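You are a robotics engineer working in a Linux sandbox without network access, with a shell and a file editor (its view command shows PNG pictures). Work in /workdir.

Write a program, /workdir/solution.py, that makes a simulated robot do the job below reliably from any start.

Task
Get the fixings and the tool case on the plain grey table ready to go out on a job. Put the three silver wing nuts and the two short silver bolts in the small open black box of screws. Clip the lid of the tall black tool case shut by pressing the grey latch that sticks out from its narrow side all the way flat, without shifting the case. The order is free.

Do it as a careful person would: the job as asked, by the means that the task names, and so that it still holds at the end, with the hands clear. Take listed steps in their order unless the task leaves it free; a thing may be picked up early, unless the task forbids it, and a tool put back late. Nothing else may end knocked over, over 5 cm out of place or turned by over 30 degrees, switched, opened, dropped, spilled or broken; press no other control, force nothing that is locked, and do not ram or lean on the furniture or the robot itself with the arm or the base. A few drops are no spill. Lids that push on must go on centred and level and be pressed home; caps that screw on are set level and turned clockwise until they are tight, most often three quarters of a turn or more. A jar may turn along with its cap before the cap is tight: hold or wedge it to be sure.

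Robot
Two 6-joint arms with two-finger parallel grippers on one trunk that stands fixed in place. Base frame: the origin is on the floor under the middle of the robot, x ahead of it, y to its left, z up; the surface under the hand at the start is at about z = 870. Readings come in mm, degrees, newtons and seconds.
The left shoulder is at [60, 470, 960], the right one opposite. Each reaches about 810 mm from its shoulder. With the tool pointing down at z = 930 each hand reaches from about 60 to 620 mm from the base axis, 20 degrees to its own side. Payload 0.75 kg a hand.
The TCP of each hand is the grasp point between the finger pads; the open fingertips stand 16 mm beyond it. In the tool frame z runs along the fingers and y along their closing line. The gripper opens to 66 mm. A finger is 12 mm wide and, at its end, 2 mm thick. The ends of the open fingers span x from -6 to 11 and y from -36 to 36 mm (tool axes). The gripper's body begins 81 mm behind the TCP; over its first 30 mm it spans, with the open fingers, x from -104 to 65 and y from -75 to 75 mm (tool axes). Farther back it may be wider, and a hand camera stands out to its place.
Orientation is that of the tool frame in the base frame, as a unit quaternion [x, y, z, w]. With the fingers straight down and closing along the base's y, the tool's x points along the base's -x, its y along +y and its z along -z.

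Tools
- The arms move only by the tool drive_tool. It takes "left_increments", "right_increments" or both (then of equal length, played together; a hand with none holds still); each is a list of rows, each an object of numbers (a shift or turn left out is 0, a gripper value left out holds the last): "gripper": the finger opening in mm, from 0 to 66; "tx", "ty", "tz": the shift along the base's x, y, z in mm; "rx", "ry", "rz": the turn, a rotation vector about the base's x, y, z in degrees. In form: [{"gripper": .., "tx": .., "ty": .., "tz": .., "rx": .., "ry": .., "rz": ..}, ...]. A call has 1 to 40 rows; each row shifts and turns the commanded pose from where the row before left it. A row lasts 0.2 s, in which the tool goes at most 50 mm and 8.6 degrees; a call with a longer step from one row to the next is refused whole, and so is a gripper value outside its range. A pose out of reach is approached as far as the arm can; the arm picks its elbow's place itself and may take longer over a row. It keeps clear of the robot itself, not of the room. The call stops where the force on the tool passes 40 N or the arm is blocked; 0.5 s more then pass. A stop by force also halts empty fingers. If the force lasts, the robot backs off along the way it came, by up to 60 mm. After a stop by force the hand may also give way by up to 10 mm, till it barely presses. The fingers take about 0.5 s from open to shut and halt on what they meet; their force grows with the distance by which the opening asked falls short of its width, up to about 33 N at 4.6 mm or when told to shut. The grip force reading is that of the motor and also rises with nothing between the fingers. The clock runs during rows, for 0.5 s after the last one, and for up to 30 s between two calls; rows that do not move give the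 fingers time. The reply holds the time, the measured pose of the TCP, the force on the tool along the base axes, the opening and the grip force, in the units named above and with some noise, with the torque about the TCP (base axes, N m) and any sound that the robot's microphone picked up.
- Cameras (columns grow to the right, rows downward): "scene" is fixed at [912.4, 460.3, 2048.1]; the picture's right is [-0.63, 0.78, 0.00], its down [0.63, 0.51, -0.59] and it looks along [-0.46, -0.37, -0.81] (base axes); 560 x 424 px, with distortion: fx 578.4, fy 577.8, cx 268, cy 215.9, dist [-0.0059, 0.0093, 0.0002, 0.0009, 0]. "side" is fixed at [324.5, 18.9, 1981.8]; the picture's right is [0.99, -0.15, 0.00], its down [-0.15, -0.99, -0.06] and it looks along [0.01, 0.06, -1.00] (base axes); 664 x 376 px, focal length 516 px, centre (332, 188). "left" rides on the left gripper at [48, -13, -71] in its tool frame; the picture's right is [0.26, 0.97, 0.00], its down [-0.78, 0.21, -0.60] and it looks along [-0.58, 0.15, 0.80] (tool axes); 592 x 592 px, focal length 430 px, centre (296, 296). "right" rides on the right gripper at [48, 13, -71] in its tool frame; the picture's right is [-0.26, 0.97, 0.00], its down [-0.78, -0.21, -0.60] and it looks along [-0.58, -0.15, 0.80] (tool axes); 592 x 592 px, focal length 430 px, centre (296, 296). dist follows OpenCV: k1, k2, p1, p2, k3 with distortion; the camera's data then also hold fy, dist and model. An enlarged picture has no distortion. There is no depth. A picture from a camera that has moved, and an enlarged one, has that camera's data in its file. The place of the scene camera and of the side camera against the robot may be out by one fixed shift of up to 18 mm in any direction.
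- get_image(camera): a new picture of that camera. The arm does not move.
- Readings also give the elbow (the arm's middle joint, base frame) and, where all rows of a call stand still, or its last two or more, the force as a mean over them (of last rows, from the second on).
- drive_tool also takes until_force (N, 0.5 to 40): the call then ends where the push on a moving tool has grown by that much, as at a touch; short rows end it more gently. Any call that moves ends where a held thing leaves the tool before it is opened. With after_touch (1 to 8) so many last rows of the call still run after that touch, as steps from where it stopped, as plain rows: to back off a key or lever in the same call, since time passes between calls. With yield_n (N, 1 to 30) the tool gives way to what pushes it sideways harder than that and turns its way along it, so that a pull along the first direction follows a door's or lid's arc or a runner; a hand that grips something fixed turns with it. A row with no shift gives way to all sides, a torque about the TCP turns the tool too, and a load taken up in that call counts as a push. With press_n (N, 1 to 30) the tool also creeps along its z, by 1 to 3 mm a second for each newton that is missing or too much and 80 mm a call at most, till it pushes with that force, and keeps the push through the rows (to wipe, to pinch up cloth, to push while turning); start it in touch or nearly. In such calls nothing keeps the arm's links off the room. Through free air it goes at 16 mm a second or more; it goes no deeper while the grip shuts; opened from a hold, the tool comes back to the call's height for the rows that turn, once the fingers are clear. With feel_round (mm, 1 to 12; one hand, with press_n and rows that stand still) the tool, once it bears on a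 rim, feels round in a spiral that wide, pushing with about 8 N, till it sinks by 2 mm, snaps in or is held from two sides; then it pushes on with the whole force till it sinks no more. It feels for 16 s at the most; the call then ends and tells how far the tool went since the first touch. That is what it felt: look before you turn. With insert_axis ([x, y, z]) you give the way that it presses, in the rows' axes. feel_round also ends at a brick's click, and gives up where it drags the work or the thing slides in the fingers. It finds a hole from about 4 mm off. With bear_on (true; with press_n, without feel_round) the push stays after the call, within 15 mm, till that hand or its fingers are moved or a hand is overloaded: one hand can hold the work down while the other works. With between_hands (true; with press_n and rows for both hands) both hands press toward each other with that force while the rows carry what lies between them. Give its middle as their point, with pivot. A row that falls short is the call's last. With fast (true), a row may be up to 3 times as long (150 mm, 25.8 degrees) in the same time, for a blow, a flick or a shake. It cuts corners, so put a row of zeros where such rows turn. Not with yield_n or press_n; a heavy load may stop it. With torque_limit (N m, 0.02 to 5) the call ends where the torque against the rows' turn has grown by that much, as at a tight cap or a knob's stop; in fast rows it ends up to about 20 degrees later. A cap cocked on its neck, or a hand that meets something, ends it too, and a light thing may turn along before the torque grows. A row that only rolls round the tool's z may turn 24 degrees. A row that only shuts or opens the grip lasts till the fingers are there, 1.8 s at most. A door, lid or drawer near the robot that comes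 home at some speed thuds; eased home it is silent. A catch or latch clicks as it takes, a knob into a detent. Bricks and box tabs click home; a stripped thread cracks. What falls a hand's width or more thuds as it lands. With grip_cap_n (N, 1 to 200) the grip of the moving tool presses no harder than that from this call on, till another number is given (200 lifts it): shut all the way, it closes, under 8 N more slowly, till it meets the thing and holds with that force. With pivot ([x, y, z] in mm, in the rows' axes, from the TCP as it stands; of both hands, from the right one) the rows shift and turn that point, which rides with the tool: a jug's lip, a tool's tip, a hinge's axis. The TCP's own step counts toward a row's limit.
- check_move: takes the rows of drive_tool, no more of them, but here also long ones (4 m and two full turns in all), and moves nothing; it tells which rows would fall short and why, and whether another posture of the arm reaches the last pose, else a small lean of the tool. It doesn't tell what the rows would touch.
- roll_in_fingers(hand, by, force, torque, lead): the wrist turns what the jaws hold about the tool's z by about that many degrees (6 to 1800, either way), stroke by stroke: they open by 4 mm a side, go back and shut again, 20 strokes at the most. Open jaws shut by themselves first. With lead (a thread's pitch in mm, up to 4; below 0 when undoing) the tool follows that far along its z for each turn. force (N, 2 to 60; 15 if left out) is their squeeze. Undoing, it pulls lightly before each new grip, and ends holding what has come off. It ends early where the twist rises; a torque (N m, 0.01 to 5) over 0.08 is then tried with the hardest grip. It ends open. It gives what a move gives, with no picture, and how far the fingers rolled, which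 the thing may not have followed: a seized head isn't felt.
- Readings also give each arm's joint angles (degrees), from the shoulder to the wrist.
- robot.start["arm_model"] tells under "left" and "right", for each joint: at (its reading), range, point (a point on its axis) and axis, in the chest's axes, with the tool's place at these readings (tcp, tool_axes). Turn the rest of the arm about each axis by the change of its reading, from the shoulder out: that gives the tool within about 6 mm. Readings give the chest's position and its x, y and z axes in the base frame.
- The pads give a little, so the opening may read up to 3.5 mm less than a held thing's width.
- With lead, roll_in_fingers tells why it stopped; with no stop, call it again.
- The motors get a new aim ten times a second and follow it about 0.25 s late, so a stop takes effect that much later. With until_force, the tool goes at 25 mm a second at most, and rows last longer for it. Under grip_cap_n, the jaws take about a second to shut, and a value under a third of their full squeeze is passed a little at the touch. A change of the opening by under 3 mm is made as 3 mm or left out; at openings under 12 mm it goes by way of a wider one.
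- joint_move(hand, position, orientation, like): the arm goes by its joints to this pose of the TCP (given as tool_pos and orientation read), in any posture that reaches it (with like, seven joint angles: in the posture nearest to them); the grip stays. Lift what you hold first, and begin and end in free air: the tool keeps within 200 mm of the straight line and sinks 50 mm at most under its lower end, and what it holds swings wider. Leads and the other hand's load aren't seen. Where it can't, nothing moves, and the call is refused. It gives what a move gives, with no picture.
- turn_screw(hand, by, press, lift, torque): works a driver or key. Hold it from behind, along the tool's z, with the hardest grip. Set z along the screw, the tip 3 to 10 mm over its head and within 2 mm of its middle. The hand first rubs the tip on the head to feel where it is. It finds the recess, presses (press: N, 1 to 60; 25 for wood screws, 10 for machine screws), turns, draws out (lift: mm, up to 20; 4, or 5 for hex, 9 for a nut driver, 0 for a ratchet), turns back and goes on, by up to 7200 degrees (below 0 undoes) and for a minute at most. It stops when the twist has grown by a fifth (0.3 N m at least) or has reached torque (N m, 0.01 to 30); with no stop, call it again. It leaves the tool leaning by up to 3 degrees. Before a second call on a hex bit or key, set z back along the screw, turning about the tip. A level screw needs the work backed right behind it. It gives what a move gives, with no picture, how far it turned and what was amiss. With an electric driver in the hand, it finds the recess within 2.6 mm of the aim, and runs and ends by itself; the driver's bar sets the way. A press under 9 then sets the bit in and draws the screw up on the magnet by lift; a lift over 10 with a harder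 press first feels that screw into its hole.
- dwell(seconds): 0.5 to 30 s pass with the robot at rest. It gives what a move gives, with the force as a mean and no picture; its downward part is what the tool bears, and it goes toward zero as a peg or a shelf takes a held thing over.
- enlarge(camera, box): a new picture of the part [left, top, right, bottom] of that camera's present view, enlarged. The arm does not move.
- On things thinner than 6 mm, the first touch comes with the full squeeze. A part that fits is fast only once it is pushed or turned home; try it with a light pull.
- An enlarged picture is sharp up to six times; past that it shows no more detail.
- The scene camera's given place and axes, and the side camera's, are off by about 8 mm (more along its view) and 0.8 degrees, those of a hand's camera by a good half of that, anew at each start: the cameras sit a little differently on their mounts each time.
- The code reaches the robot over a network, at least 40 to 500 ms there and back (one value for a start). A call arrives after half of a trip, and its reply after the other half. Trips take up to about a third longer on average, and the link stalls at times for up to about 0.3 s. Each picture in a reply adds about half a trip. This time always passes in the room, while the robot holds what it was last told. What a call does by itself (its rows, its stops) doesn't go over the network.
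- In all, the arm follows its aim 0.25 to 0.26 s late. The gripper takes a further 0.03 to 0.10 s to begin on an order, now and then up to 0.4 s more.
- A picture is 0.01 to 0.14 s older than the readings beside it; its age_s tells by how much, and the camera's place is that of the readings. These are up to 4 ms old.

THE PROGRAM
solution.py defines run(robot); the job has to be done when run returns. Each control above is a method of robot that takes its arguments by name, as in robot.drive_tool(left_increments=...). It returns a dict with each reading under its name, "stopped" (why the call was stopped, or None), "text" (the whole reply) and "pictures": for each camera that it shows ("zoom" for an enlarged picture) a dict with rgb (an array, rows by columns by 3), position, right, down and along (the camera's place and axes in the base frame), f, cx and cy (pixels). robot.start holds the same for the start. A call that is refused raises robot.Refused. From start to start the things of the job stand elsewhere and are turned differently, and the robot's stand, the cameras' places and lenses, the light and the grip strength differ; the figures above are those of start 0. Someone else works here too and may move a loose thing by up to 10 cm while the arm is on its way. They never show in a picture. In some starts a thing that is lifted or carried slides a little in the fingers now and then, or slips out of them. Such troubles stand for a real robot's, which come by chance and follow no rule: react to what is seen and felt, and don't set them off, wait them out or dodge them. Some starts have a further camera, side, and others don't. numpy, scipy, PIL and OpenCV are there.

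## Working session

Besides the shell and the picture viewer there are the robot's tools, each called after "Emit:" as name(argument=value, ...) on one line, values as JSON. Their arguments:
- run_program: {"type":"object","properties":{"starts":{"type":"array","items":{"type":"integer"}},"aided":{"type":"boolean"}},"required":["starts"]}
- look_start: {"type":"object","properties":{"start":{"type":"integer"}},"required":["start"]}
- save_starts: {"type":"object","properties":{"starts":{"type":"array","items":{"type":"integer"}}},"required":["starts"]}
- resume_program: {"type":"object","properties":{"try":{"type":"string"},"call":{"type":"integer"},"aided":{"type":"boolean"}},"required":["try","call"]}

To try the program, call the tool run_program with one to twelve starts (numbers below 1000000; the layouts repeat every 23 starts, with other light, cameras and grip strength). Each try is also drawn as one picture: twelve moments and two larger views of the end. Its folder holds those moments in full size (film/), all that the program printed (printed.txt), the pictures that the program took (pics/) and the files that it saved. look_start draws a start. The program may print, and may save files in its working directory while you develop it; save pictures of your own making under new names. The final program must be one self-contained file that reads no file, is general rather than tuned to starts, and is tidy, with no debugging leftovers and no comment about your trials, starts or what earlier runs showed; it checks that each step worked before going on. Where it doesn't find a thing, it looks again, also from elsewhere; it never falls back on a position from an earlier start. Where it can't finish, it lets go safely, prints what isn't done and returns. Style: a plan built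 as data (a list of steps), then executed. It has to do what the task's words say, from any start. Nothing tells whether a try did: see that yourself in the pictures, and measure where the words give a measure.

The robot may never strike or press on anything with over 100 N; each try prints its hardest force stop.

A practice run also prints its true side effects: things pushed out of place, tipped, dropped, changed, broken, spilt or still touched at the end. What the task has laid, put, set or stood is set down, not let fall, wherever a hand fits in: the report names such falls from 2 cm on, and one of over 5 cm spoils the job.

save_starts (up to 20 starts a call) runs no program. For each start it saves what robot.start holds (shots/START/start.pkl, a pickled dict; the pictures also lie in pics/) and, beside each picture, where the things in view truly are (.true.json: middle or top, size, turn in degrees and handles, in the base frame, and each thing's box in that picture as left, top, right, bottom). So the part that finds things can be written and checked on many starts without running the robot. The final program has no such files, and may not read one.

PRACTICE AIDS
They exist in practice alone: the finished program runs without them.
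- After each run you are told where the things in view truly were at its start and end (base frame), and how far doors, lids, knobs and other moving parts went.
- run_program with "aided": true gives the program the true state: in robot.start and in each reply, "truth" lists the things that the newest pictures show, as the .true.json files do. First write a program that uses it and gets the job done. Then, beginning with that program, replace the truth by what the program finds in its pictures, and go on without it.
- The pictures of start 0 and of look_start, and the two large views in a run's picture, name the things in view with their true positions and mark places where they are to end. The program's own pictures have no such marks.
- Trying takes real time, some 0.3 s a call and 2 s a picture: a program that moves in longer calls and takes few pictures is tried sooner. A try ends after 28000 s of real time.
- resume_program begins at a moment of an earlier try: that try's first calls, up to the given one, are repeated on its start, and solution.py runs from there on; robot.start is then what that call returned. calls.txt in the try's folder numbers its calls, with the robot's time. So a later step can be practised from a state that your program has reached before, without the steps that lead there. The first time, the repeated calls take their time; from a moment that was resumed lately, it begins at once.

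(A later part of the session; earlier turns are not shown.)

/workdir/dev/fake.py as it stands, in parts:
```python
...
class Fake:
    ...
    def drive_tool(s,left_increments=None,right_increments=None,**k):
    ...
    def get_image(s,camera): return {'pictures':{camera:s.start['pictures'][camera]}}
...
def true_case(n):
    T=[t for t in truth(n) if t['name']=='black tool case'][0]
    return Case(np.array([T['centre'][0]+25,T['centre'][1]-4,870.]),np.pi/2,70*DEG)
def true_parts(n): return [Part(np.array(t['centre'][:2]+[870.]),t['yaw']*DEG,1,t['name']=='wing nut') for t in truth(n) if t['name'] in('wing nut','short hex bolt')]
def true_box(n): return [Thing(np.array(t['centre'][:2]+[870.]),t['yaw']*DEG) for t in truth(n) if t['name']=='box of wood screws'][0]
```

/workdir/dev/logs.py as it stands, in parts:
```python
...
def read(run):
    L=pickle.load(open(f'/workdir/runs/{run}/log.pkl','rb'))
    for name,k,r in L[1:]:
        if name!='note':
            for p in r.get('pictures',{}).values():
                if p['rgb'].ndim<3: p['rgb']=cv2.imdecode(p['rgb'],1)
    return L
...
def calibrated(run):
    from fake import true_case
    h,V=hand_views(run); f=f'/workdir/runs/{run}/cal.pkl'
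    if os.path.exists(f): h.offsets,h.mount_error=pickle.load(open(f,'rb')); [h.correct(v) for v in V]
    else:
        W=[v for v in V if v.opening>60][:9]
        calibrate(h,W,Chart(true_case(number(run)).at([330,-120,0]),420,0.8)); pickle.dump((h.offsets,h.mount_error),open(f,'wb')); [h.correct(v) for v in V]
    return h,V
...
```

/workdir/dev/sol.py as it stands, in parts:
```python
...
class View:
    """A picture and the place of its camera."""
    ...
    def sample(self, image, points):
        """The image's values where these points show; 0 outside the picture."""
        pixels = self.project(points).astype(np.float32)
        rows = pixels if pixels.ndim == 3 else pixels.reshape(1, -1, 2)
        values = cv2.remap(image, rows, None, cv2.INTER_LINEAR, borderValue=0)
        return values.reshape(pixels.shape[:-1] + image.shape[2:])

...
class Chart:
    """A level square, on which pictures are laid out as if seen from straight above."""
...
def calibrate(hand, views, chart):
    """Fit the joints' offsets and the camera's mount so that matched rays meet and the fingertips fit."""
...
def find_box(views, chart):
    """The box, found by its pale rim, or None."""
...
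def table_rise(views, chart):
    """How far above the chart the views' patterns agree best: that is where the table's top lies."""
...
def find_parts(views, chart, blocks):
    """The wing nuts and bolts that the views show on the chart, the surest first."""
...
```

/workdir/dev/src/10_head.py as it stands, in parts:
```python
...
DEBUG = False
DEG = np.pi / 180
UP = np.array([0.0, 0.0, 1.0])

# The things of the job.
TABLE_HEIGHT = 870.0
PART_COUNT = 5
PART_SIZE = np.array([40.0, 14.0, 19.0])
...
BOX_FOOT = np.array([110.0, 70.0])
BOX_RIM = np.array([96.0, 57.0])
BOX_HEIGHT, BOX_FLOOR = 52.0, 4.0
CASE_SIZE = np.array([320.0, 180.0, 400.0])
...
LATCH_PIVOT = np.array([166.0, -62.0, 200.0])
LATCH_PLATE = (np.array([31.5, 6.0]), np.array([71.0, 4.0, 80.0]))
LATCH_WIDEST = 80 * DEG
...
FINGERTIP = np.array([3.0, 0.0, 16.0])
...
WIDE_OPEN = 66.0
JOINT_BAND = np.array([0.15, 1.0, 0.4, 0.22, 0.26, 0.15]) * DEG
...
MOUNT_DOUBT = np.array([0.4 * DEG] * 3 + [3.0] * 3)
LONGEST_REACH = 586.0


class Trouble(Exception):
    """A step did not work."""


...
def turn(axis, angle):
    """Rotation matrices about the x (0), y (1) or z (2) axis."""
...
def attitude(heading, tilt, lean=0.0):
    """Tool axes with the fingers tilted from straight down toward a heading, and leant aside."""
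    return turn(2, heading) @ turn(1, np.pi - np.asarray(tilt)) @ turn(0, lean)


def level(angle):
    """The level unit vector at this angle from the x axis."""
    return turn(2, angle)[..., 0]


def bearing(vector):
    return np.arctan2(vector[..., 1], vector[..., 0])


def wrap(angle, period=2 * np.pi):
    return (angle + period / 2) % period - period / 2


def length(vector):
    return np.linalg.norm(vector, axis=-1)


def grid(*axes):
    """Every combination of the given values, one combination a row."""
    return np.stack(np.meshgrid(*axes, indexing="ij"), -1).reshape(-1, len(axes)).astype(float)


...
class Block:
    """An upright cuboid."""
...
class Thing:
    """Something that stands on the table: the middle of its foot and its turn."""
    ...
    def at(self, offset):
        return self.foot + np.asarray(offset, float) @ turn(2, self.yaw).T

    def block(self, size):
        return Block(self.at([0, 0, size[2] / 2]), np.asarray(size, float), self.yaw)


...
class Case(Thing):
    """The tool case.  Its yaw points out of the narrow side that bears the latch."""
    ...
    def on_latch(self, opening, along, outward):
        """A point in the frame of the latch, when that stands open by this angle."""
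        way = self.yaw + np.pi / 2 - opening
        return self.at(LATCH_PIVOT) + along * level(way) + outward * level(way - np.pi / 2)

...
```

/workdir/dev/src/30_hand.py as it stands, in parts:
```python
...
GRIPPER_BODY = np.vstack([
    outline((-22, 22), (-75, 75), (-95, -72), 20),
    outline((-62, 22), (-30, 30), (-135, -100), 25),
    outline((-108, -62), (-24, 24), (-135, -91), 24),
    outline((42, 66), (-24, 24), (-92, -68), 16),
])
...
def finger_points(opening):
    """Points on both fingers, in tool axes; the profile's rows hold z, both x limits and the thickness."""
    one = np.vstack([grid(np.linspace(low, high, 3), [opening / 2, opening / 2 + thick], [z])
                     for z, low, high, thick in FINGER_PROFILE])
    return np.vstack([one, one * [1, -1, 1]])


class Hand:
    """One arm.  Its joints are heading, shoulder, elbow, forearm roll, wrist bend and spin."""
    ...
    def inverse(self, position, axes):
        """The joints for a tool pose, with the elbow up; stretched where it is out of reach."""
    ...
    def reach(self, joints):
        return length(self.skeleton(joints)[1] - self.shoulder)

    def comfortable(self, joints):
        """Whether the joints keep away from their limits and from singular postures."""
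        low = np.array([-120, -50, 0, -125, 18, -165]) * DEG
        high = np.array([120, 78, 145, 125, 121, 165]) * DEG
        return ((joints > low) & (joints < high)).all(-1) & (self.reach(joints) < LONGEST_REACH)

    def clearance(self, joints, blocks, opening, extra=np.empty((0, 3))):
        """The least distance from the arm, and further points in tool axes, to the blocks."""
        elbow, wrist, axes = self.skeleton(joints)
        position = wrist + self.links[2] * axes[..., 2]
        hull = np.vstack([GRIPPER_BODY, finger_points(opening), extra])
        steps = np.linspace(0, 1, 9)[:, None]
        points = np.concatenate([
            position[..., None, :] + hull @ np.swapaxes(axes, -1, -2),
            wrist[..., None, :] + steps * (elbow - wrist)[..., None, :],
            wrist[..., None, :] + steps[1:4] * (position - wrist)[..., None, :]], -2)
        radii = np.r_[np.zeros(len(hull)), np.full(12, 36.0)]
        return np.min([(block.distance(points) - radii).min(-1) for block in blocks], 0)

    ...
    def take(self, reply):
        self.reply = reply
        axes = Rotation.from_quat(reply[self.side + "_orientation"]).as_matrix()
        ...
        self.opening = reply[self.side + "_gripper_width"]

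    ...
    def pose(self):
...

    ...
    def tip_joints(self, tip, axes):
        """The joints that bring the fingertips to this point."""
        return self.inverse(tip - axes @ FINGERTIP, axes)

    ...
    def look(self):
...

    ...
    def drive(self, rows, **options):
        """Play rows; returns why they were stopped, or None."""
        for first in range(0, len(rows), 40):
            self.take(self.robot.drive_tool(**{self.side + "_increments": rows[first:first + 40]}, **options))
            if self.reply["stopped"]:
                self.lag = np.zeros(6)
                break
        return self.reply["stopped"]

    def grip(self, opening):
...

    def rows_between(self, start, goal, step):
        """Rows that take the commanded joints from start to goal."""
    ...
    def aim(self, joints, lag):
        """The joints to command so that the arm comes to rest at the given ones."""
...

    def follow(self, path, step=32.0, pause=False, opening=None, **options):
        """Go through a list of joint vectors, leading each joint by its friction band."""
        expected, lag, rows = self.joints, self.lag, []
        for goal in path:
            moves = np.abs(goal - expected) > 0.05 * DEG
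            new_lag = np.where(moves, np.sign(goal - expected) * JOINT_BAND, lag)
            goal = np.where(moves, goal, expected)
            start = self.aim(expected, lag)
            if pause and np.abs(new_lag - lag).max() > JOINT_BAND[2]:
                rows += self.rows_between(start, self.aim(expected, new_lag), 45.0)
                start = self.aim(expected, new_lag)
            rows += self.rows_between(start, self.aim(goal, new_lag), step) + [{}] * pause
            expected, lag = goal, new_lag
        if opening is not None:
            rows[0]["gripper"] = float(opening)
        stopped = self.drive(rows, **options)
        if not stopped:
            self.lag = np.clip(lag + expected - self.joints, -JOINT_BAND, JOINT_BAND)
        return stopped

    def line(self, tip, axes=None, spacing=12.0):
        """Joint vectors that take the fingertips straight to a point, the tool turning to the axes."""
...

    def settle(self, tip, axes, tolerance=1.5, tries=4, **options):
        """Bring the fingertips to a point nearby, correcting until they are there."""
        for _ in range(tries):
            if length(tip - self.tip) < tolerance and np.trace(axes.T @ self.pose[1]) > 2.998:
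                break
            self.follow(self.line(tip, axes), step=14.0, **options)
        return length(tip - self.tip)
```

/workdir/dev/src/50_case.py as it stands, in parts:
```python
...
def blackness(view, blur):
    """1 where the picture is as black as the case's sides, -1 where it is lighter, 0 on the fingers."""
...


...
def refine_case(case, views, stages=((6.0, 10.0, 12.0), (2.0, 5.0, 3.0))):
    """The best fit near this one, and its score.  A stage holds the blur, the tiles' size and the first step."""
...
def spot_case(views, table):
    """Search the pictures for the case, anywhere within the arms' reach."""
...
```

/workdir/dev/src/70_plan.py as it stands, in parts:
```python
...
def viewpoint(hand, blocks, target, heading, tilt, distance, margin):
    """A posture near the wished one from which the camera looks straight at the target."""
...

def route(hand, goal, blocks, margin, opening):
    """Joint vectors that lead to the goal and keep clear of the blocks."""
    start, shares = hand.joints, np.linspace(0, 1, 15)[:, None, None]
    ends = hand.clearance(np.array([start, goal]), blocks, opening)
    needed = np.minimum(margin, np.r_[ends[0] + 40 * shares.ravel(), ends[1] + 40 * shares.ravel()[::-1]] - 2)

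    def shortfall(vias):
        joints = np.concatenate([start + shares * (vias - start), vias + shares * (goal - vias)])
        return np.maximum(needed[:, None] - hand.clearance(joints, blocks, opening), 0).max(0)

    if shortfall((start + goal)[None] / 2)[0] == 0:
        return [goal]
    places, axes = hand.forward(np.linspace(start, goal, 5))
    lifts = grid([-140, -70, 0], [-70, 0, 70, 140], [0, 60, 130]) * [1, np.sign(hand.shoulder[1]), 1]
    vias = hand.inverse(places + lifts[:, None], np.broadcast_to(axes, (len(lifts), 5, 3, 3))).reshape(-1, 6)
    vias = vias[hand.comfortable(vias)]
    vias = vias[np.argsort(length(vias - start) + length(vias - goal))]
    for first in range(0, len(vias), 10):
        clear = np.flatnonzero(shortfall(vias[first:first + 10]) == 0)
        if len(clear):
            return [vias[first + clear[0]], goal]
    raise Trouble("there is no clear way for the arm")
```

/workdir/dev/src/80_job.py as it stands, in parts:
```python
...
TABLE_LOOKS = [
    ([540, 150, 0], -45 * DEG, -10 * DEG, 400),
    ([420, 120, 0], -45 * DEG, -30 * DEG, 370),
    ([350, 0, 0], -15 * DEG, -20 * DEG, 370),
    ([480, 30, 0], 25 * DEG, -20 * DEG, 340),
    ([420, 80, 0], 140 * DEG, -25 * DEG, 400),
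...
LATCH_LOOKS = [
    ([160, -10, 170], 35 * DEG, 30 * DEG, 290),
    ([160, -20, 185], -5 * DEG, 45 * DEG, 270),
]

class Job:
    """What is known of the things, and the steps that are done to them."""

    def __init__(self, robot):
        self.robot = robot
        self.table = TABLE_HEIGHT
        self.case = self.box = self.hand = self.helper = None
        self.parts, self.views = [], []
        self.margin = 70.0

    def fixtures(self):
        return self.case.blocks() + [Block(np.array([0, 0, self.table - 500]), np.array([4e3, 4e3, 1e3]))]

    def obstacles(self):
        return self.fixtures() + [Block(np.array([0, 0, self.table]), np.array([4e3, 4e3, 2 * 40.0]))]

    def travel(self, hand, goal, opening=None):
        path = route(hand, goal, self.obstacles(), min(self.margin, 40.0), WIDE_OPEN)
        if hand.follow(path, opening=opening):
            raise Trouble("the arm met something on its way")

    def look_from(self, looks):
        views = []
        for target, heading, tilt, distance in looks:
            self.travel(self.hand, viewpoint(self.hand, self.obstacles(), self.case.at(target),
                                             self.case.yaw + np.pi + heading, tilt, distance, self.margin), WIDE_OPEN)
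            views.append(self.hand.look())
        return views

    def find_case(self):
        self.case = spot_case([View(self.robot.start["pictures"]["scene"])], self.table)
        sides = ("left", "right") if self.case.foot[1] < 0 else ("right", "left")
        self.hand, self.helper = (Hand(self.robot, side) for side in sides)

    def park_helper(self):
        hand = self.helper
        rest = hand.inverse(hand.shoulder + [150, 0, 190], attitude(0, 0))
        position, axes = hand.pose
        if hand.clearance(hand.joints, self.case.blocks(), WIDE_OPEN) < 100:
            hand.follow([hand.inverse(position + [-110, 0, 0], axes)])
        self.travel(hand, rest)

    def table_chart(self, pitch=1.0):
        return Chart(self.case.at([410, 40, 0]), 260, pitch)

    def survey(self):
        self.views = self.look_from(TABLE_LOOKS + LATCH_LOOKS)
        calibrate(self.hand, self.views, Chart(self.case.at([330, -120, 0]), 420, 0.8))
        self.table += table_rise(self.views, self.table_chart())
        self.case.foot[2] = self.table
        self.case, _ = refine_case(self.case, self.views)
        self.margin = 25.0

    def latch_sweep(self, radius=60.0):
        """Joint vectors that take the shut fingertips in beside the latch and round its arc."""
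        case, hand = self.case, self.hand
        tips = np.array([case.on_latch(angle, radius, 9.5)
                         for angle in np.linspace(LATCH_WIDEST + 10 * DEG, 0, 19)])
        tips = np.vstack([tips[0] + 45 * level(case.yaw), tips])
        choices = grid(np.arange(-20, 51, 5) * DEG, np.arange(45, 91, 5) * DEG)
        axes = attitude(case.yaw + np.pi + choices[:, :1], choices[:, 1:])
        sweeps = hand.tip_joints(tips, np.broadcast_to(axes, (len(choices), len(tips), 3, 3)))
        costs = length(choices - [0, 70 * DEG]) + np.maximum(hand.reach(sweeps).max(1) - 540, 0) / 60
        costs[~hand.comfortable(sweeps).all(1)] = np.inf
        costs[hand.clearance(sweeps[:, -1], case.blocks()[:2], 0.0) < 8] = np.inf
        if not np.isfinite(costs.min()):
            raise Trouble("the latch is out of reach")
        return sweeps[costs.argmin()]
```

```bash
cd /workdir/dev; cat >> src/50_case.py <<'E'


def measure_latch(case, views):
    """The case, shifted and with its latch turned so that the outline of the latch's face fits the pictures."""
    half = LATCH_PLATE[1] / 2
    along = np.linspace(-0.8, 0.8, 12)
    edge = np.vstack([grid(along, [1], [-1, 1]), grid([-1, 1], [1], along)]) * half * [1, -1, 1]
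    outward = np.vstack([grid(0 * along, [0], [-1, 1]), grid([-1, 1], [0], 0 * along)])

    def moved(step):
        return Case(case.at(step[:3]), case.yaw, step[3] / 50)

    def misfit(step, images, gap):
        plate = moved(step).plate()
        points = plate.centre + np.array([edge - gap * outward, edge + gap * outward]) @ turn(2, plate.yaw).T
        return sum(view.sample(image, points).mean(1) @ [1, -1] for view, image in zip(views, images))

    seeds = [np.array([0, 0, 0, 50 * angle]) for angle in np.arange(0, 80, 15) * DEG]
    for blur, gap in ((6.0, 4.0), (1.5, 1.0)):
        images = [blackness(view, blur) for view in views]
        fits = [optimize.minimize(misfit, seed, (images, gap), "Nelder-Mead",
                                  options=dict(initial_simplex=seed + gap * np.eye(5, 4, -1))) for seed in seeds]
        best = min(fits, key=lambda fit: fit.fun)
        seeds = [best.x]
    if DEBUG: print(best.x, best.fun)
    if best.fun > -0.6 * len(views) or length(best.x[:3]) > 25:
        raise Trouble("the latch was not seen where it should be")
    return moved(best.x * [1, 1, 0, 1])
E
cat >> src/70_plan.py <<'E'


@dataclass
class Approach:
    """A straight way in along the tool's axis, which ends with the fingertips at a point."""
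    tip: np.ndarray
    axes: np.ndarray

    def above(self, height):
        """The point on the way in that lies this much higher than its end."""
        return self.tip + height * self.axes[..., 2] / self.axes[..., 2, 2:]


def plan_sweep(hand, case, press):
    """Points that take the shut fingertips in beside the latch and round its arc, and the tool's axes."""
    angles = np.linspace(LATCH_WIDEST + 8 * DEG if case.opening > 25 * DEG else 40 * DEG, 0, 17)
    tips = np.array([case.on_latch(angle, LATCH_PRESS_RADIUS, LATCH_TOUCH - press) for angle in angles])
    tips = np.vstack([tips[0] + 50 * level(case.yaw), tips])
    choices = grid(np.arange(-20, 51, 5) * DEG, np.arange(45, 91, 5) * DEG)
    axes = attitude(case.yaw + np.pi + choices[:, 0], choices[:, 1])
    sweeps = hand.tip_joints(tips, axes[:, None])
    costs = length(choices - [22 * DEG, 70 * DEG]) + np.maximum(hand.reach(sweeps).max(1) - 540, 0) / 100
    costs[~hand.comfortable(sweeps).all(1) | (hand.clearance(sweeps[:, -1], case.blocks()[:2], 0.0) < 4)] = np.inf
    if not np.isfinite(costs.min()):
        raise Trouble("the latch is out of reach")
    return tips, axes[costs.argmin()]


def cheapest(hand, ways, heights, costs, room, least):
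    """The best of the approaches.  Room gives the clearance of postures at these heights along them."""
    joints = np.array([hand.tip_joints(ways.above(height), ways.axes) for height in heights])
    costs = costs + np.maximum(hand.reach(joints).max(0) - 540, 0) / 25 + length(joints[-1] - hand.joints) / 6
    usable = np.flatnonzero(hand.comfortable(joints).all(0) & np.isfinite(costs))
    usable = usable[np.argsort(costs[usable])][:500]
    if len(usable):
        clear = np.min([room(postures[usable]) for postures in joints], 0)
        best = np.argmin(costs[usable] + 40 / np.maximum(clear - least / 2, 1e-3))
        if DEBUG: print('clear %.0f cost %.1f reach %.0f' % (clear[best], costs[usable[best]], hand.reach(joints).max(0)[usable[best]]), end=' ')
        if clear[best] > least:
            return Approach(ways.tip[usable[best]], ways.axes[usable[best]])
    raise Trouble("the hand finds no way in")


def plan_grasp(hand, part, blocks):
    """An approach that ends with the open fingers on the table at either side of the part."""
    widest_skew, widest_lean = (40, 24) if part.upright_nut else (20, 8)
    flip, skew, tilt, lean = DEG * grid([0, 180], np.arange(-widest_skew, widest_skew + 1, 10),
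                                        np.arange(-40, 49, 4), np.arange(-widest_lean, widest_lean + 1, 8)).T
    axes = attitude(part.yaw + flip + skew, tilt, lean)
    lowest = ((finger_points(GRASP_OPENING) - FINGERTIP) @ axes[:, 2].T).min(0)
    tips = Approach(part.at([0, 0, GRASP_HEIGHT]), axes).above(-lowest[:, None] - GRASP_HEIGHT)
    costs = 2 * (skew / (widest_skew * DEG)) ** 2 + (tilt / (30 * DEG)) ** 2 + 4 * (lean / (widest_lean * DEG)) ** 2
    costs[((GRIPPER_BODY - FINGERTIP) @ axes[:, 2].T).min(0) - lowest < 8] = np.inf
    return cheapest(hand, Approach(tips, axes), (0.0, 30.0, CARRY_HEIGHT), costs,
                    lambda joints: hand.clearance(joints, blocks, GRASP_OPENING), 4.0)


def held_points(grasp, part):
    """The corners of the part in the tool's frame, with room for it to slide, once it is gripped."""
    along = np.cross(grasp.axes[:, 1], UP)
    corners = Thing(part.foot, bearing(along)).at(grid([-22, 22], [-6, 6], [0, 15]))
    return (corners - grasp.tip) @ grasp.axes + FINGERTIP


def plan_release(hand, box, held, opening, slot, blocks):
    """An approach that ends with the held part just over the floor of the box, near a place along it."""
    heading, skew, tilt, lean, along = grid(np.arange(0, 360, 90) * DEG, np.arange(-12, 13, 12) * DEG,
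                                            np.arange(-30, 31, 5) * DEG, np.arange(-24, 25, 8) * DEG, [-16, 0, 16]).T
    axes = attitude(box.yaw + heading + skew, tilt, lean)
    mouths = box.at(np.c_[along, 0 * along, BOX_HEIGHT + 0 * along])
    lowest = ((np.vstack([held, finger_points(opening)]) - FINGERTIP) @ axes[:, 2].T).min(0)
    tips = Approach(mouths, axes).above(BOX_FLOOR + RELEASE_GAP - BOX_HEIGHT - lowest[:, None])
    costs = (skew / (10 * DEG)) ** 2 + (tilt / (20 * DEG)) ** 2 + (lean / (15 * DEG)) ** 2 + np.abs(along - slot) / 16
    walls = [Block(box.at(np.r_[side * (BOX_RIM / 2 + 10), BOX_HEIGHT / 2]),
                   np.r_[np.where(side, 20, BOX_RIM + 40), BOX_HEIGHT + 8], box.yaw)
             for side in np.array([[1, 0], [-1, 0], [0, 1], [0, -1]])]
    return cheapest(hand, Approach(tips, axes), (0.0, 35.0, CARRY_HEIGHT), costs,
                    lambda joints: hand.clearance(joints, walls + blocks, opening, held), 1.0)
E
python3 - <<'E'
s=open('src/10_head.py').read()
s=s.replace('''LONGEST_REACH = 586.0
''','''LONGEST_REACH = 586.0

# How the job is done.
LATCH_PRESS_RADIUS, LATCH_TOUCH, LATCH_FLAT = 60.0, 10.0, 2 * DEG
GRASP_OPENING, GRASP_HEIGHT, CARRY_HEIGHT, RELEASE_GAP = 34.0, 4.5, 85.0, 4.0
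''')
open('src/10_head.py','w').write(s)
s=open('src/30_hand.py').read()
a=s.index("    def settle(")
s=s[:a]+'''    def go(self, tip, axes, step=14.0):
        """Take the fingertips straight to a point in free air."""
        if self.follow(self.line(tip, axes), step):
            raise Trouble("the hand met something on its way")

    def ease(self, tip, axes):
        """Take the fingertips slowly to a point, or to a touch; returns how far they stayed short."""
        way = (tip - self.tip) / length(tip - self.tip)
        for _ in range(4):
            before = self.tip
            self.follow(self.line(tip, axes), step=3.5, until_force=8.0)
            if (tip - self.tip) @ way < 1.2 or (self.tip - before) @ way < 1.0:
                break
        return (tip - self.tip) @ way
'''
s=s.replace('''            if self.reply["stopped"]:
                self.lag = np.zeros(6)
                break
''','''            if self.reply["stopped"]:
                break
''')
s=s.replace('''    def follow(self, path, step=32.0, pause=False, opening=None, **options):''','''    def follow(self, path, step=32.0, opening=None, **options):''')
s=s.replace('''            start = self.aim(expected, lag)
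            if pause and np.abs(new_lag - lag).max() > JOINT_BAND[2]:
                rows += self.rows_between(start, self.aim(expected, new_lag), 45.0)
                start = self.aim(expected, new_lag)
            rows += self.rows_between(start, self.aim(goal, new_lag), step) + [{}] * pause
''','''            rows += self.rows_between(self.aim(expected, lag), self.aim(goal, new_lag), step)
''')
s=s.replace('''        if not stopped:
            self.lag = np.clip(lag + expected - self.joints, -JOINT_BAND, JOINT_BAND)
''','''        self.lag = lag if stopped else np.clip(lag + expected - self.joints, -JOINT_BAND, JOINT_BAND)
''')
s=s.replace('''        return self.inverse(tip - axes @ FINGERTIP, axes)''','''        return self.inverse(tip - axes @ FINGERTIP, axes)''')
open('src/30_hand.py','w').write(s)
s=open('src/70_plan.py').read()
s=s.replace("def route(hand, goal, blocks, margin, opening):","def route(hand, goal, blocks, margin, opening, held):").replace("blocks, opening)\n    needed","blocks, opening, held)\n    needed").replace("hand.clearance(joints, blocks, opening), 0).max(0)","hand.clearance(joints, blocks, opening, held), 0).max(0)")
open('src/70_plan.py','w').write(s)
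s=open('src/80_job.py').read()
s=s[:s.index("class Job:")]+'''class Job:
    """What is known of the things, and the steps that are done to them."""

    def __init__(self, robot):
        self.robot = robot
        self.table = TABLE_HEIGHT
        self.case = self.box = self.hand = self.helper = None
        self.parts = []
        self.margin = 70.0
        self.way_out = None
        self.grasp, self.held = None, NOTHING
        self.stowed = 0

    # What stands in the way

    def far_side(self):
        """1 or -1: which way along the case's own y axis leads away from the robot."""
        return np.sign(level(self.case.yaw + np.pi / 2) @ self.case.foot)

    def fixtures(self):
        """The case, and room for the equipment that stands beyond the table."""
        beyond = [Thing(self.case.at([0, self.far_side() * (CASE_SIZE[1] / 2 + gap + 400), 0]), self.case.yaw)
                  .block([3000, 800, height]) for gap, height in ((8, 68), (50, 125))]
        return self.case.blocks() + beyond

    def box_blocks(self):
        return [self.box.block([*BOX_FOOT, BOX_HEIGHT])] if self.box else []

    def obstacles(self):
        """All that the arm must clear as it travels."""
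        clutter = PART_SIZE[2] if self.box else BOX_HEIGHT
        table = Thing(np.array([0, 0, self.table - 500]), 0).block([4000, 4000, 500 + clutter])
        return self.fixtures() + self.box_blocks() + [table]

    # Moving and looking

    def travel(self, hand, goal, opening=None):
        widest = max(hand.opening, opening or 0)
        if hand.follow(route(hand, goal, self.obstacles(), min(self.margin, 40.0), widest, self.held), opening=opening):
            raise Trouble("the arm met something on its way")

    def look_from(self, looks):
        views = []
        for target, heading, tilt, distance in looks:
            goal = viewpoint(self.hand, self.obstacles(), self.case.at(target),
                             self.case.yaw + np.pi + heading, tilt, distance, max(self.margin, 50.0))
            self.travel(self.hand, goal, WIDE_OPEN)
            views.append(self.hand.look())
        return views

    def table_chart(self):
        return Chart(self.case.at([420, -40 * self.far_side(), 0]), 290, 1.0)

    def parts_in(self, views, chart):
        """The parts that the views show on the strip of table in front of the case."""
        screens = [Block(block.centre, block.size + 6, block.yaw) for block in self.case.blocks() + self.box_blocks()]
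        across = self.far_side() * level(self.case.yaw + np.pi / 2)
        return [part for part in find_parts(views, chart, screens)
                if part.score > 0.4 and -205 < (part.foot - self.case.foot) @ across < CASE_SIZE[1] / 2]

    def take_stock(self, views):
        self.box = find_box(views, self.table_chart())
        if self.box is None:
            raise Trouble("the box of screws was not seen")
        self.parts = self.parts_in(views, self.table_chart())

    def back_out(self):
        if self.way_out is not None:
            tip, axes = self.way_out
            self.way_out = None
            self.hand.go(tip, axes)

    def check_held(self):
        if self.hand.opening < 1.2:
            self.held = NOTHING
            raise Trouble("the part is not in the fingers")

    def let_go(self):
        """Get the hand into free air, and set down what it still holds where that came from."""
        hand = self.hand
        self.back_out()
        if len(self.held) and hand.opening > 1.2:
            self.way_out = self.grasp.above(CARRY_HEIGHT), self.grasp.axes
            self.travel(hand, hand.tip_joints(*self.way_out))
            hand.go(self.grasp.above(BOX_HEIGHT + 10), self.grasp.axes)
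            hand.ease(self.grasp.above(1.0), self.grasp.axes)
            hand.grip(GRASP_OPENING)
            self.back_out()
        self.held = NOTHING

    # Steps

    def find_case(self, attempt):
        picture = self.robot.get_image(camera="scene")["pictures"]["scene"]
        self.case = spot_case([View(picture)], self.table)
        sides = ("left", "right") if self.case.foot[1] < 0 else ("right", "left")
        self.hand, self.helper = (Hand(self.robot, side) for side in sides)

    def park_helper(self, attempt):
        hand = self.helper
        position, axes = hand.pose
        if hand.clearance(hand.joints, self.case.blocks(), WIDE_OPEN) < 100:
            hand.follow([hand.inverse(position + [-110, 0, 0], axes)])
        self.travel(hand, hand.inverse(hand.shoulder + [150, 0, 190], attitude(0, 0)))

    def survey(self, attempt):
        views = self.look_from(TABLE_LOOKS + LATCH_LOOKS)
        calibrate(self.hand, views, Chart(self.case.at([330, 120 * self.far_side(), 0]), 420, 0.8))
        self.table += table_rise(views, self.table_chart())
        self.case.foot[2] = self.table
        self.case, _ = refine_case(self.case, views)
        self.take_stock(views)
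        self.margin = 25.0

    def press_latch(self, attempt):
        hand = self.hand
        if attempt:
            self.case = measure_latch(self.case, self.look_from(LATCH_LOOKS))
        tips, axes = plan_sweep(hand, self.case, 0.5 + attempt)
        self.travel(hand, hand.tip_joints(tips[0], axes), 0.0)
        outward = level(self.case.yaw)
        self.way_out = tips[0], axes
        hand.go(tips[1], axes)
        self.way_out = tips[len(tips) // 2] + 50 * outward, axes
        for stretch in np.split(tips[2:], [8, 13]):
            if hand.follow(hand.tip_joints(stretch, axes), step=6.0):
                raise Trouble("the latch does not give")
        if (hand.tip - tips[-1]) @ outward > 0.8:
            hand.go(hand.tip + outward * ((tips[-1] - hand.tip) @ outward), hand.pose[1])
        self.case.opening = 0.0
        self.way_out = tips[-1] + 60 * outward, axes
        self.back_out()
        self.case = measure_latch(self.case, self.look_from(LATCH_LOOKS))
        if self.case.opening > LATCH_FLAT:
            raise Trouble("the latch is not flat")

    def pick(self, part, trusted):
        hand = self.hand
        blocks = self.fixtures() + self.box_blocks() + [other.block(PART_SIZE) for other in self.parts]
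        grasp = plan_grasp(hand, part, blocks)
        self.travel(hand, hand.tip_joints(grasp.above(CARRY_HEIGHT), grasp.axes), GRASP_OPENING)
        near = [seen for seen in self.parts_in([hand.look()], Chart(part.foot, 60, 0.5))
                if length(seen.foot - part.foot) < 8 and abs(wrap(seen.yaw - part.yaw, np.pi)) < 20 * DEG]
        if near:
            grasp.tip = grasp.tip + near[0].foot - part.foot
            part.foot = near[0].foot
        elif not trusted:
            raise Trouble("the part is no longer where it was seen")
        self.way_out = grasp.above(CARRY_HEIGHT), grasp.axes
        hand.go(grasp.above(BOX_HEIGHT + 5), grasp.axes)
        hand.go(grasp.above(26), grasp.axes, step=8.0)
        if hand.ease(grasp.tip, grasp.axes) > 5:
            raise Trouble("the fingers did not get down to the table")
        hand.grip(0)
        self.grasp, self.held = grasp, held_points(grasp, part)
        self.check_held()
        self.back_out()
        self.check_held()

    def put_in_box(self, trusted):
        hand = self.hand
        opening, slot = max(hand.opening + 10, 17.0), 16 * (self.stowed % 3 - 1)
        release = plan_release(hand, self.box, self.held, opening, slot, self.fixtures())
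        self.travel(hand, hand.tip_joints(release.above(CARRY_HEIGHT + 10) + 30 * release.axes[:, 0], release.axes))
        self.check_held()
        seen = find_box([hand.look()], Chart(self.box.foot, 110, 0.7))
        if seen and length(seen.foot - self.box.foot) < 10 and abs(wrap(seen.yaw - self.box.yaw, np.pi)) < 8 * DEG:
            release.tip = release.tip + seen.foot - self.box.foot
            self.box.foot = seen.foot
        elif not trusted:
            raise Trouble("the box is no longer where it was seen")
        self.way_out = release.above(CARRY_HEIGHT), release.axes
        hand.go(*self.way_out)
        hand.go(release.above(BOX_HEIGHT + 4), release.axes, step=8.0)
        self.check_held()
        if hand.ease(release.above(28), release.axes) > 5 or hand.ease(release.tip, release.axes) > 26:
            raise Trouble("the part did not get into the box")
        hand.grip(opening)
        self.held = NOTHING
        self.stowed += 1
        self.back_out()

    def stow_part(self, attempt):
        fresh = attempt > 0 or not self.parts
        if fresh:
            self.take_stock(self.look_from(TABLE_LOOKS))
        if not self.parts:
            raise Trouble("no more wing nuts or bolts were seen on the table")
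        self.parts.sort(key=lambda part: -part.score)
        self.pick(self.parts.pop(attempt // 2 % len(self.parts)), fresh)
        self.put_in_box(fresh)

    def check_table(self, attempt):
        self.take_stock(self.look_from(TABLE_LOOKS))
        if self.parts:
            self.pick(self.parts.pop(attempt // 2 % len(self.parts)), True)
            self.put_in_box(True)
            raise Trouble("a part was still on the table")

    def withdraw(self, attempt):
        self.travel(self.hand, self.hand.inverse(self.hand.shoulder + [190, 0, 170], attitude(0, 0)), WIDE_OPEN)


@dataclass
class Step:
    what: str
    action: callable
    tries: int
    needed_for_the_rest: bool = False


PLAN = [
    Step("find the tool case", Job.find_case, 2, True),
    Step("move the idle hand aside", Job.park_helper, 2, True),
    Step("survey the table", Job.survey, 3, True),
    Step("press the latch flat", Job.press_latch, 3),
    *[Step(f"put part {number + 1} of {PART_COUNT} in the box", Job.stow_part, 5) for number in range(PART_COUNT)],
    Step("see that no part is left on the table", Job.check_table, 4),
    Step("draw the hand back", Job.withdraw, 2),
]


def carry_out(job, step):
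    """Try a step until it works; returns what was amiss in the end, or None."""
    for attempt in range(step.tries):
        try:
            return step.action(job, attempt)
        except (Trouble, job.robot.Refused) as trouble:
            amiss = str(trouble)
        try:
            job.let_go()
        except (Trouble, job.robot.Refused) as trouble:
            amiss += f"; {trouble}"
    return amiss


def run(robot):
    job = Job(robot)
    for number, step in enumerate(PLAN):
        amiss = carry_out(job, step)
        if amiss:
            print(f"Not done: {step.what} ({amiss}).")
            if step.needed_for_the_rest:
                print("Not begun:", "; ".join(later.what for later in PLAN[number + 1:]))
                return
'''
open('src/80_job.py','w').write(s)
s=open('src/10_head.py').read()
s=s.replace("UP = np.array([0.0, 0.0, 1.0])","UP = np.array([0.0, 0.0, 1.0])\nNOTHING = np.empty((0, 3))"); open('src/10_head.py','w').write(s)
s=open('src/30_hand.py').read()
s=s.replace("extra=np.empty((0, 3))","extra=NOTHING"); open('src/30_hand.py','w').write(s)
E
python3 build.py; cat > t_latch.py <<'E'
from logs import *
from fake import true_case
for run,z in (('009_start0',870.4),('009_start12',868.2),('009_start4',872.5)):
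    h,V=calibrated(run); c=true_case(number(run)); c.foot[2]=z; c,_=refine_case(c,V[:10]); sol.DEBUG=True
    for W in (V[10:12],V[8:10]):
        try: k=measure_latch(c,W); print(run,k.at(LATCH_PIVOT)[:2],'yaw %.1f open %.1f'%(k.yaw/DEG,k.opening/DEG))
        except Trouble as e: print(e)
E
python3 t_latch.py; cat > t_plan.py <<'E'
from fake import *
import time
np.set_printoptions(precision=0,suppress=True,linewidth=200)
def ang(a): return 'h%4.0f t%3.0f l%3.0f'%(bearing(a[:,1])/DEG-90,wrap(np.arctan2(-a[2,0],-(a[2,2]**2+a[2,1]**2)**.5)*-1+np.pi)/DEG,np.arctan2(a[2,1],-a[2,2])/DEG)
bad=0
for n in range(23):
    f=Fake(n); j=Job(f); j.hand=h=Hand(f,'left'); j.case=true_case(n); j.box=true_box(n); j.margin=25; P=true_parts(n); t0=time.time()
    for p in P:
        if not p.upright_nut: p.yaw=(10 if p.foot[1]-j.case.foot[1]<400 else -8)*DEG
    tips,a=plan_sweep(h,j.case,0.5); j.case.opening=0.; out=[]
    for k,p in enumerate(P):
        bl=j.fixtures()+j.box_blocks()+[o.block(PART_SIZE) for o in P if o is not p]
        try:
            g=plan_grasp(h,p,bl); q=h.tip_joints(g.tip,g.axes); c=h.clearance(q,bl,GRASP_OPENING); j.held=NOTHING; j.travel(h,h.tip_joints(g.above(85),g.axes),34.)
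            j.held=held_points(g,p); op=22. if p.upright_nut else 17.; f.drive_tool(left_increments=[{'gripper':op-10}]); h.take(f.r)
            sol.DEBUG=False; r=plan_release(h,j.box,j.held,op,16*(k%3-1),j.fixtures()); j.travel(h,h.tip_joints(r.above(95)+30*r.axes[:,0],r.axes))
            sk=wrap(bearing(g.axes[:,1])-np.pi/2-p.yaw,np.pi)/DEG
            if c<15 or abs(sk)>22 or h.reach(q)>570 or abs(g.axes[2,1])>0.1: out.append('[%d %s sk%.0f c%.0f r%.0f]'%(k,ang(g.axes),sk,c,h.reach(q)))
        except Trouble as e: out.append('[%d FAIL %s]'%(k,e)); bad+=1
    print(n,'%.0fs'%(time.time()-t0),*out,'| rel',ang(r.axes))
E
python3 t_plan.py
```

```text
[-1.3  2.8  1.6 -1.4] -2.290922373533249
009_start0 [520.  -28.3] yaw 90.3 open -1.6
[ 1.8 -0.4  2.4 53.9] -0.7435905039310455
the latch was not seen where it should be
[-1.8  2.7  1.  -0.7] -2.4552836418151855
009_start12 [ 517.1 -138.5] yaw 89.3 open -0.8
[-15.6  -3.4   2.6  53.3] -0.8362572118639946
the latch was not seen where it should be
[-3.9  1.7  3.  -0.9] -2.359872281551361
009_start4 [ 578.7 -131.4] yaw 91.0 open -1.0
[-11.9  -4.5   5.   52.2] -0.5640671998262405
the latch was not seen where it should be
0 4s [2 h -29 t 16 l -8 sk-2 c16 r524] | rel h  86 t  0 l  0
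1 4s | rel h-144 t  0 l  0
2 5s [1 h -99 t -4 l  8 sk-1 c36 r458] | rel h -31 t  0 l -8
3 4s [0 h  50 t -8 l-16 sk2 c23 r535] [2 FAIL the hand finds no way in] | rel h  18 t  0 l-16
4 5s [2 h-191 t-28 l  8 sk-14 c35 r549] | rel h-239 t-15 l  0
5 5s [1 h  43 t 16 l -8 sk-12 c25 r436] | rel h-100 t  0 l  0
6 6s | rel h  41 t  0 l  0
7 4s [2 h -44 t 24 l-16 sk-7 c12 r584] | rel h  77 t -5 l  0
8 5s [1 h  83 t  0 l -8 sk10 c25 r515] [2 h  -3 t 20 l -8 sk-13 c18 r569] | rel h  75 t  0 l-16
9 5s [2 h-132 t 20 l  8 sk13 c44 r539] | rel h-179 t  0 l 16
10 4s [0 h  37 t-16 l  0 sk30 c19 r462] [1 h -82 t  8 l  8 sk-9 c18 r440] [2 h-249 t-32 l  0 sk30 c29 r536] [4 h-160 t-24 l  0 sk10 c14 r486] | rel h -76 t  5 l  0
11 6s [2 h  78 t -8 l -8 sk-19 c17 r537] | rel h   4 t  5 l  0
12 5s [2 h  72 t-12 l-16 sk23 c12 r579] | rel h-206 t-15 l  0
13 5s [2 h-169 t-24 l  8 sk-3 c27 r532] | rel h-150 t  0 l  0
14 5s [0 h-227 t-36 l  0 sk20 c12 r412] [2 h -69 t 24 l  8 sk13 c15 r444] | rel h -42 t  5 l  0
15 6s [1 h-255 t-24 l-16 sk17 c13 r478] | rel h-183 t  0 l 16
16 6s [1 h-151 t-16 l 16 sk-45 c14 r533] [2 h   1 t 16 l  0 sk10 c7 r574] | rel h   7 t  0 l -8
17 5s [1 h  79 t  4 l -8 sk-1 c43 r451] [2 h -88 t 16 l  8 sk-8 c21 r559] | rel h-105 t 10 l  0
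18 5s [2 h   9 t 20 l-16 sk-36 c21 r582] | rel h  86 t-10 l  0
19 4s [0 FAIL the hand finds no way in] [1 FAIL the hand finds no way in] [2 FAIL the hand finds no way in] | rel h  26 t  0 l-16
20 6s [1 h  87 t  0 l -8 sk0 c18 r524] [2 h -17 t 20 l  0 sk0 c11 r529] | rel h-245 t -5 l  8
21 5s [0 h  53 t  0 l -8 sk0 c44 r527] [2 h  24 t 24 l-16 sk-37 c25 r547] | rel h -92 t  0 l  0
22 6s [2 h -36 t 20 l-24 sk-19 c12 r538] | rel h -88 t  0 l  0
```

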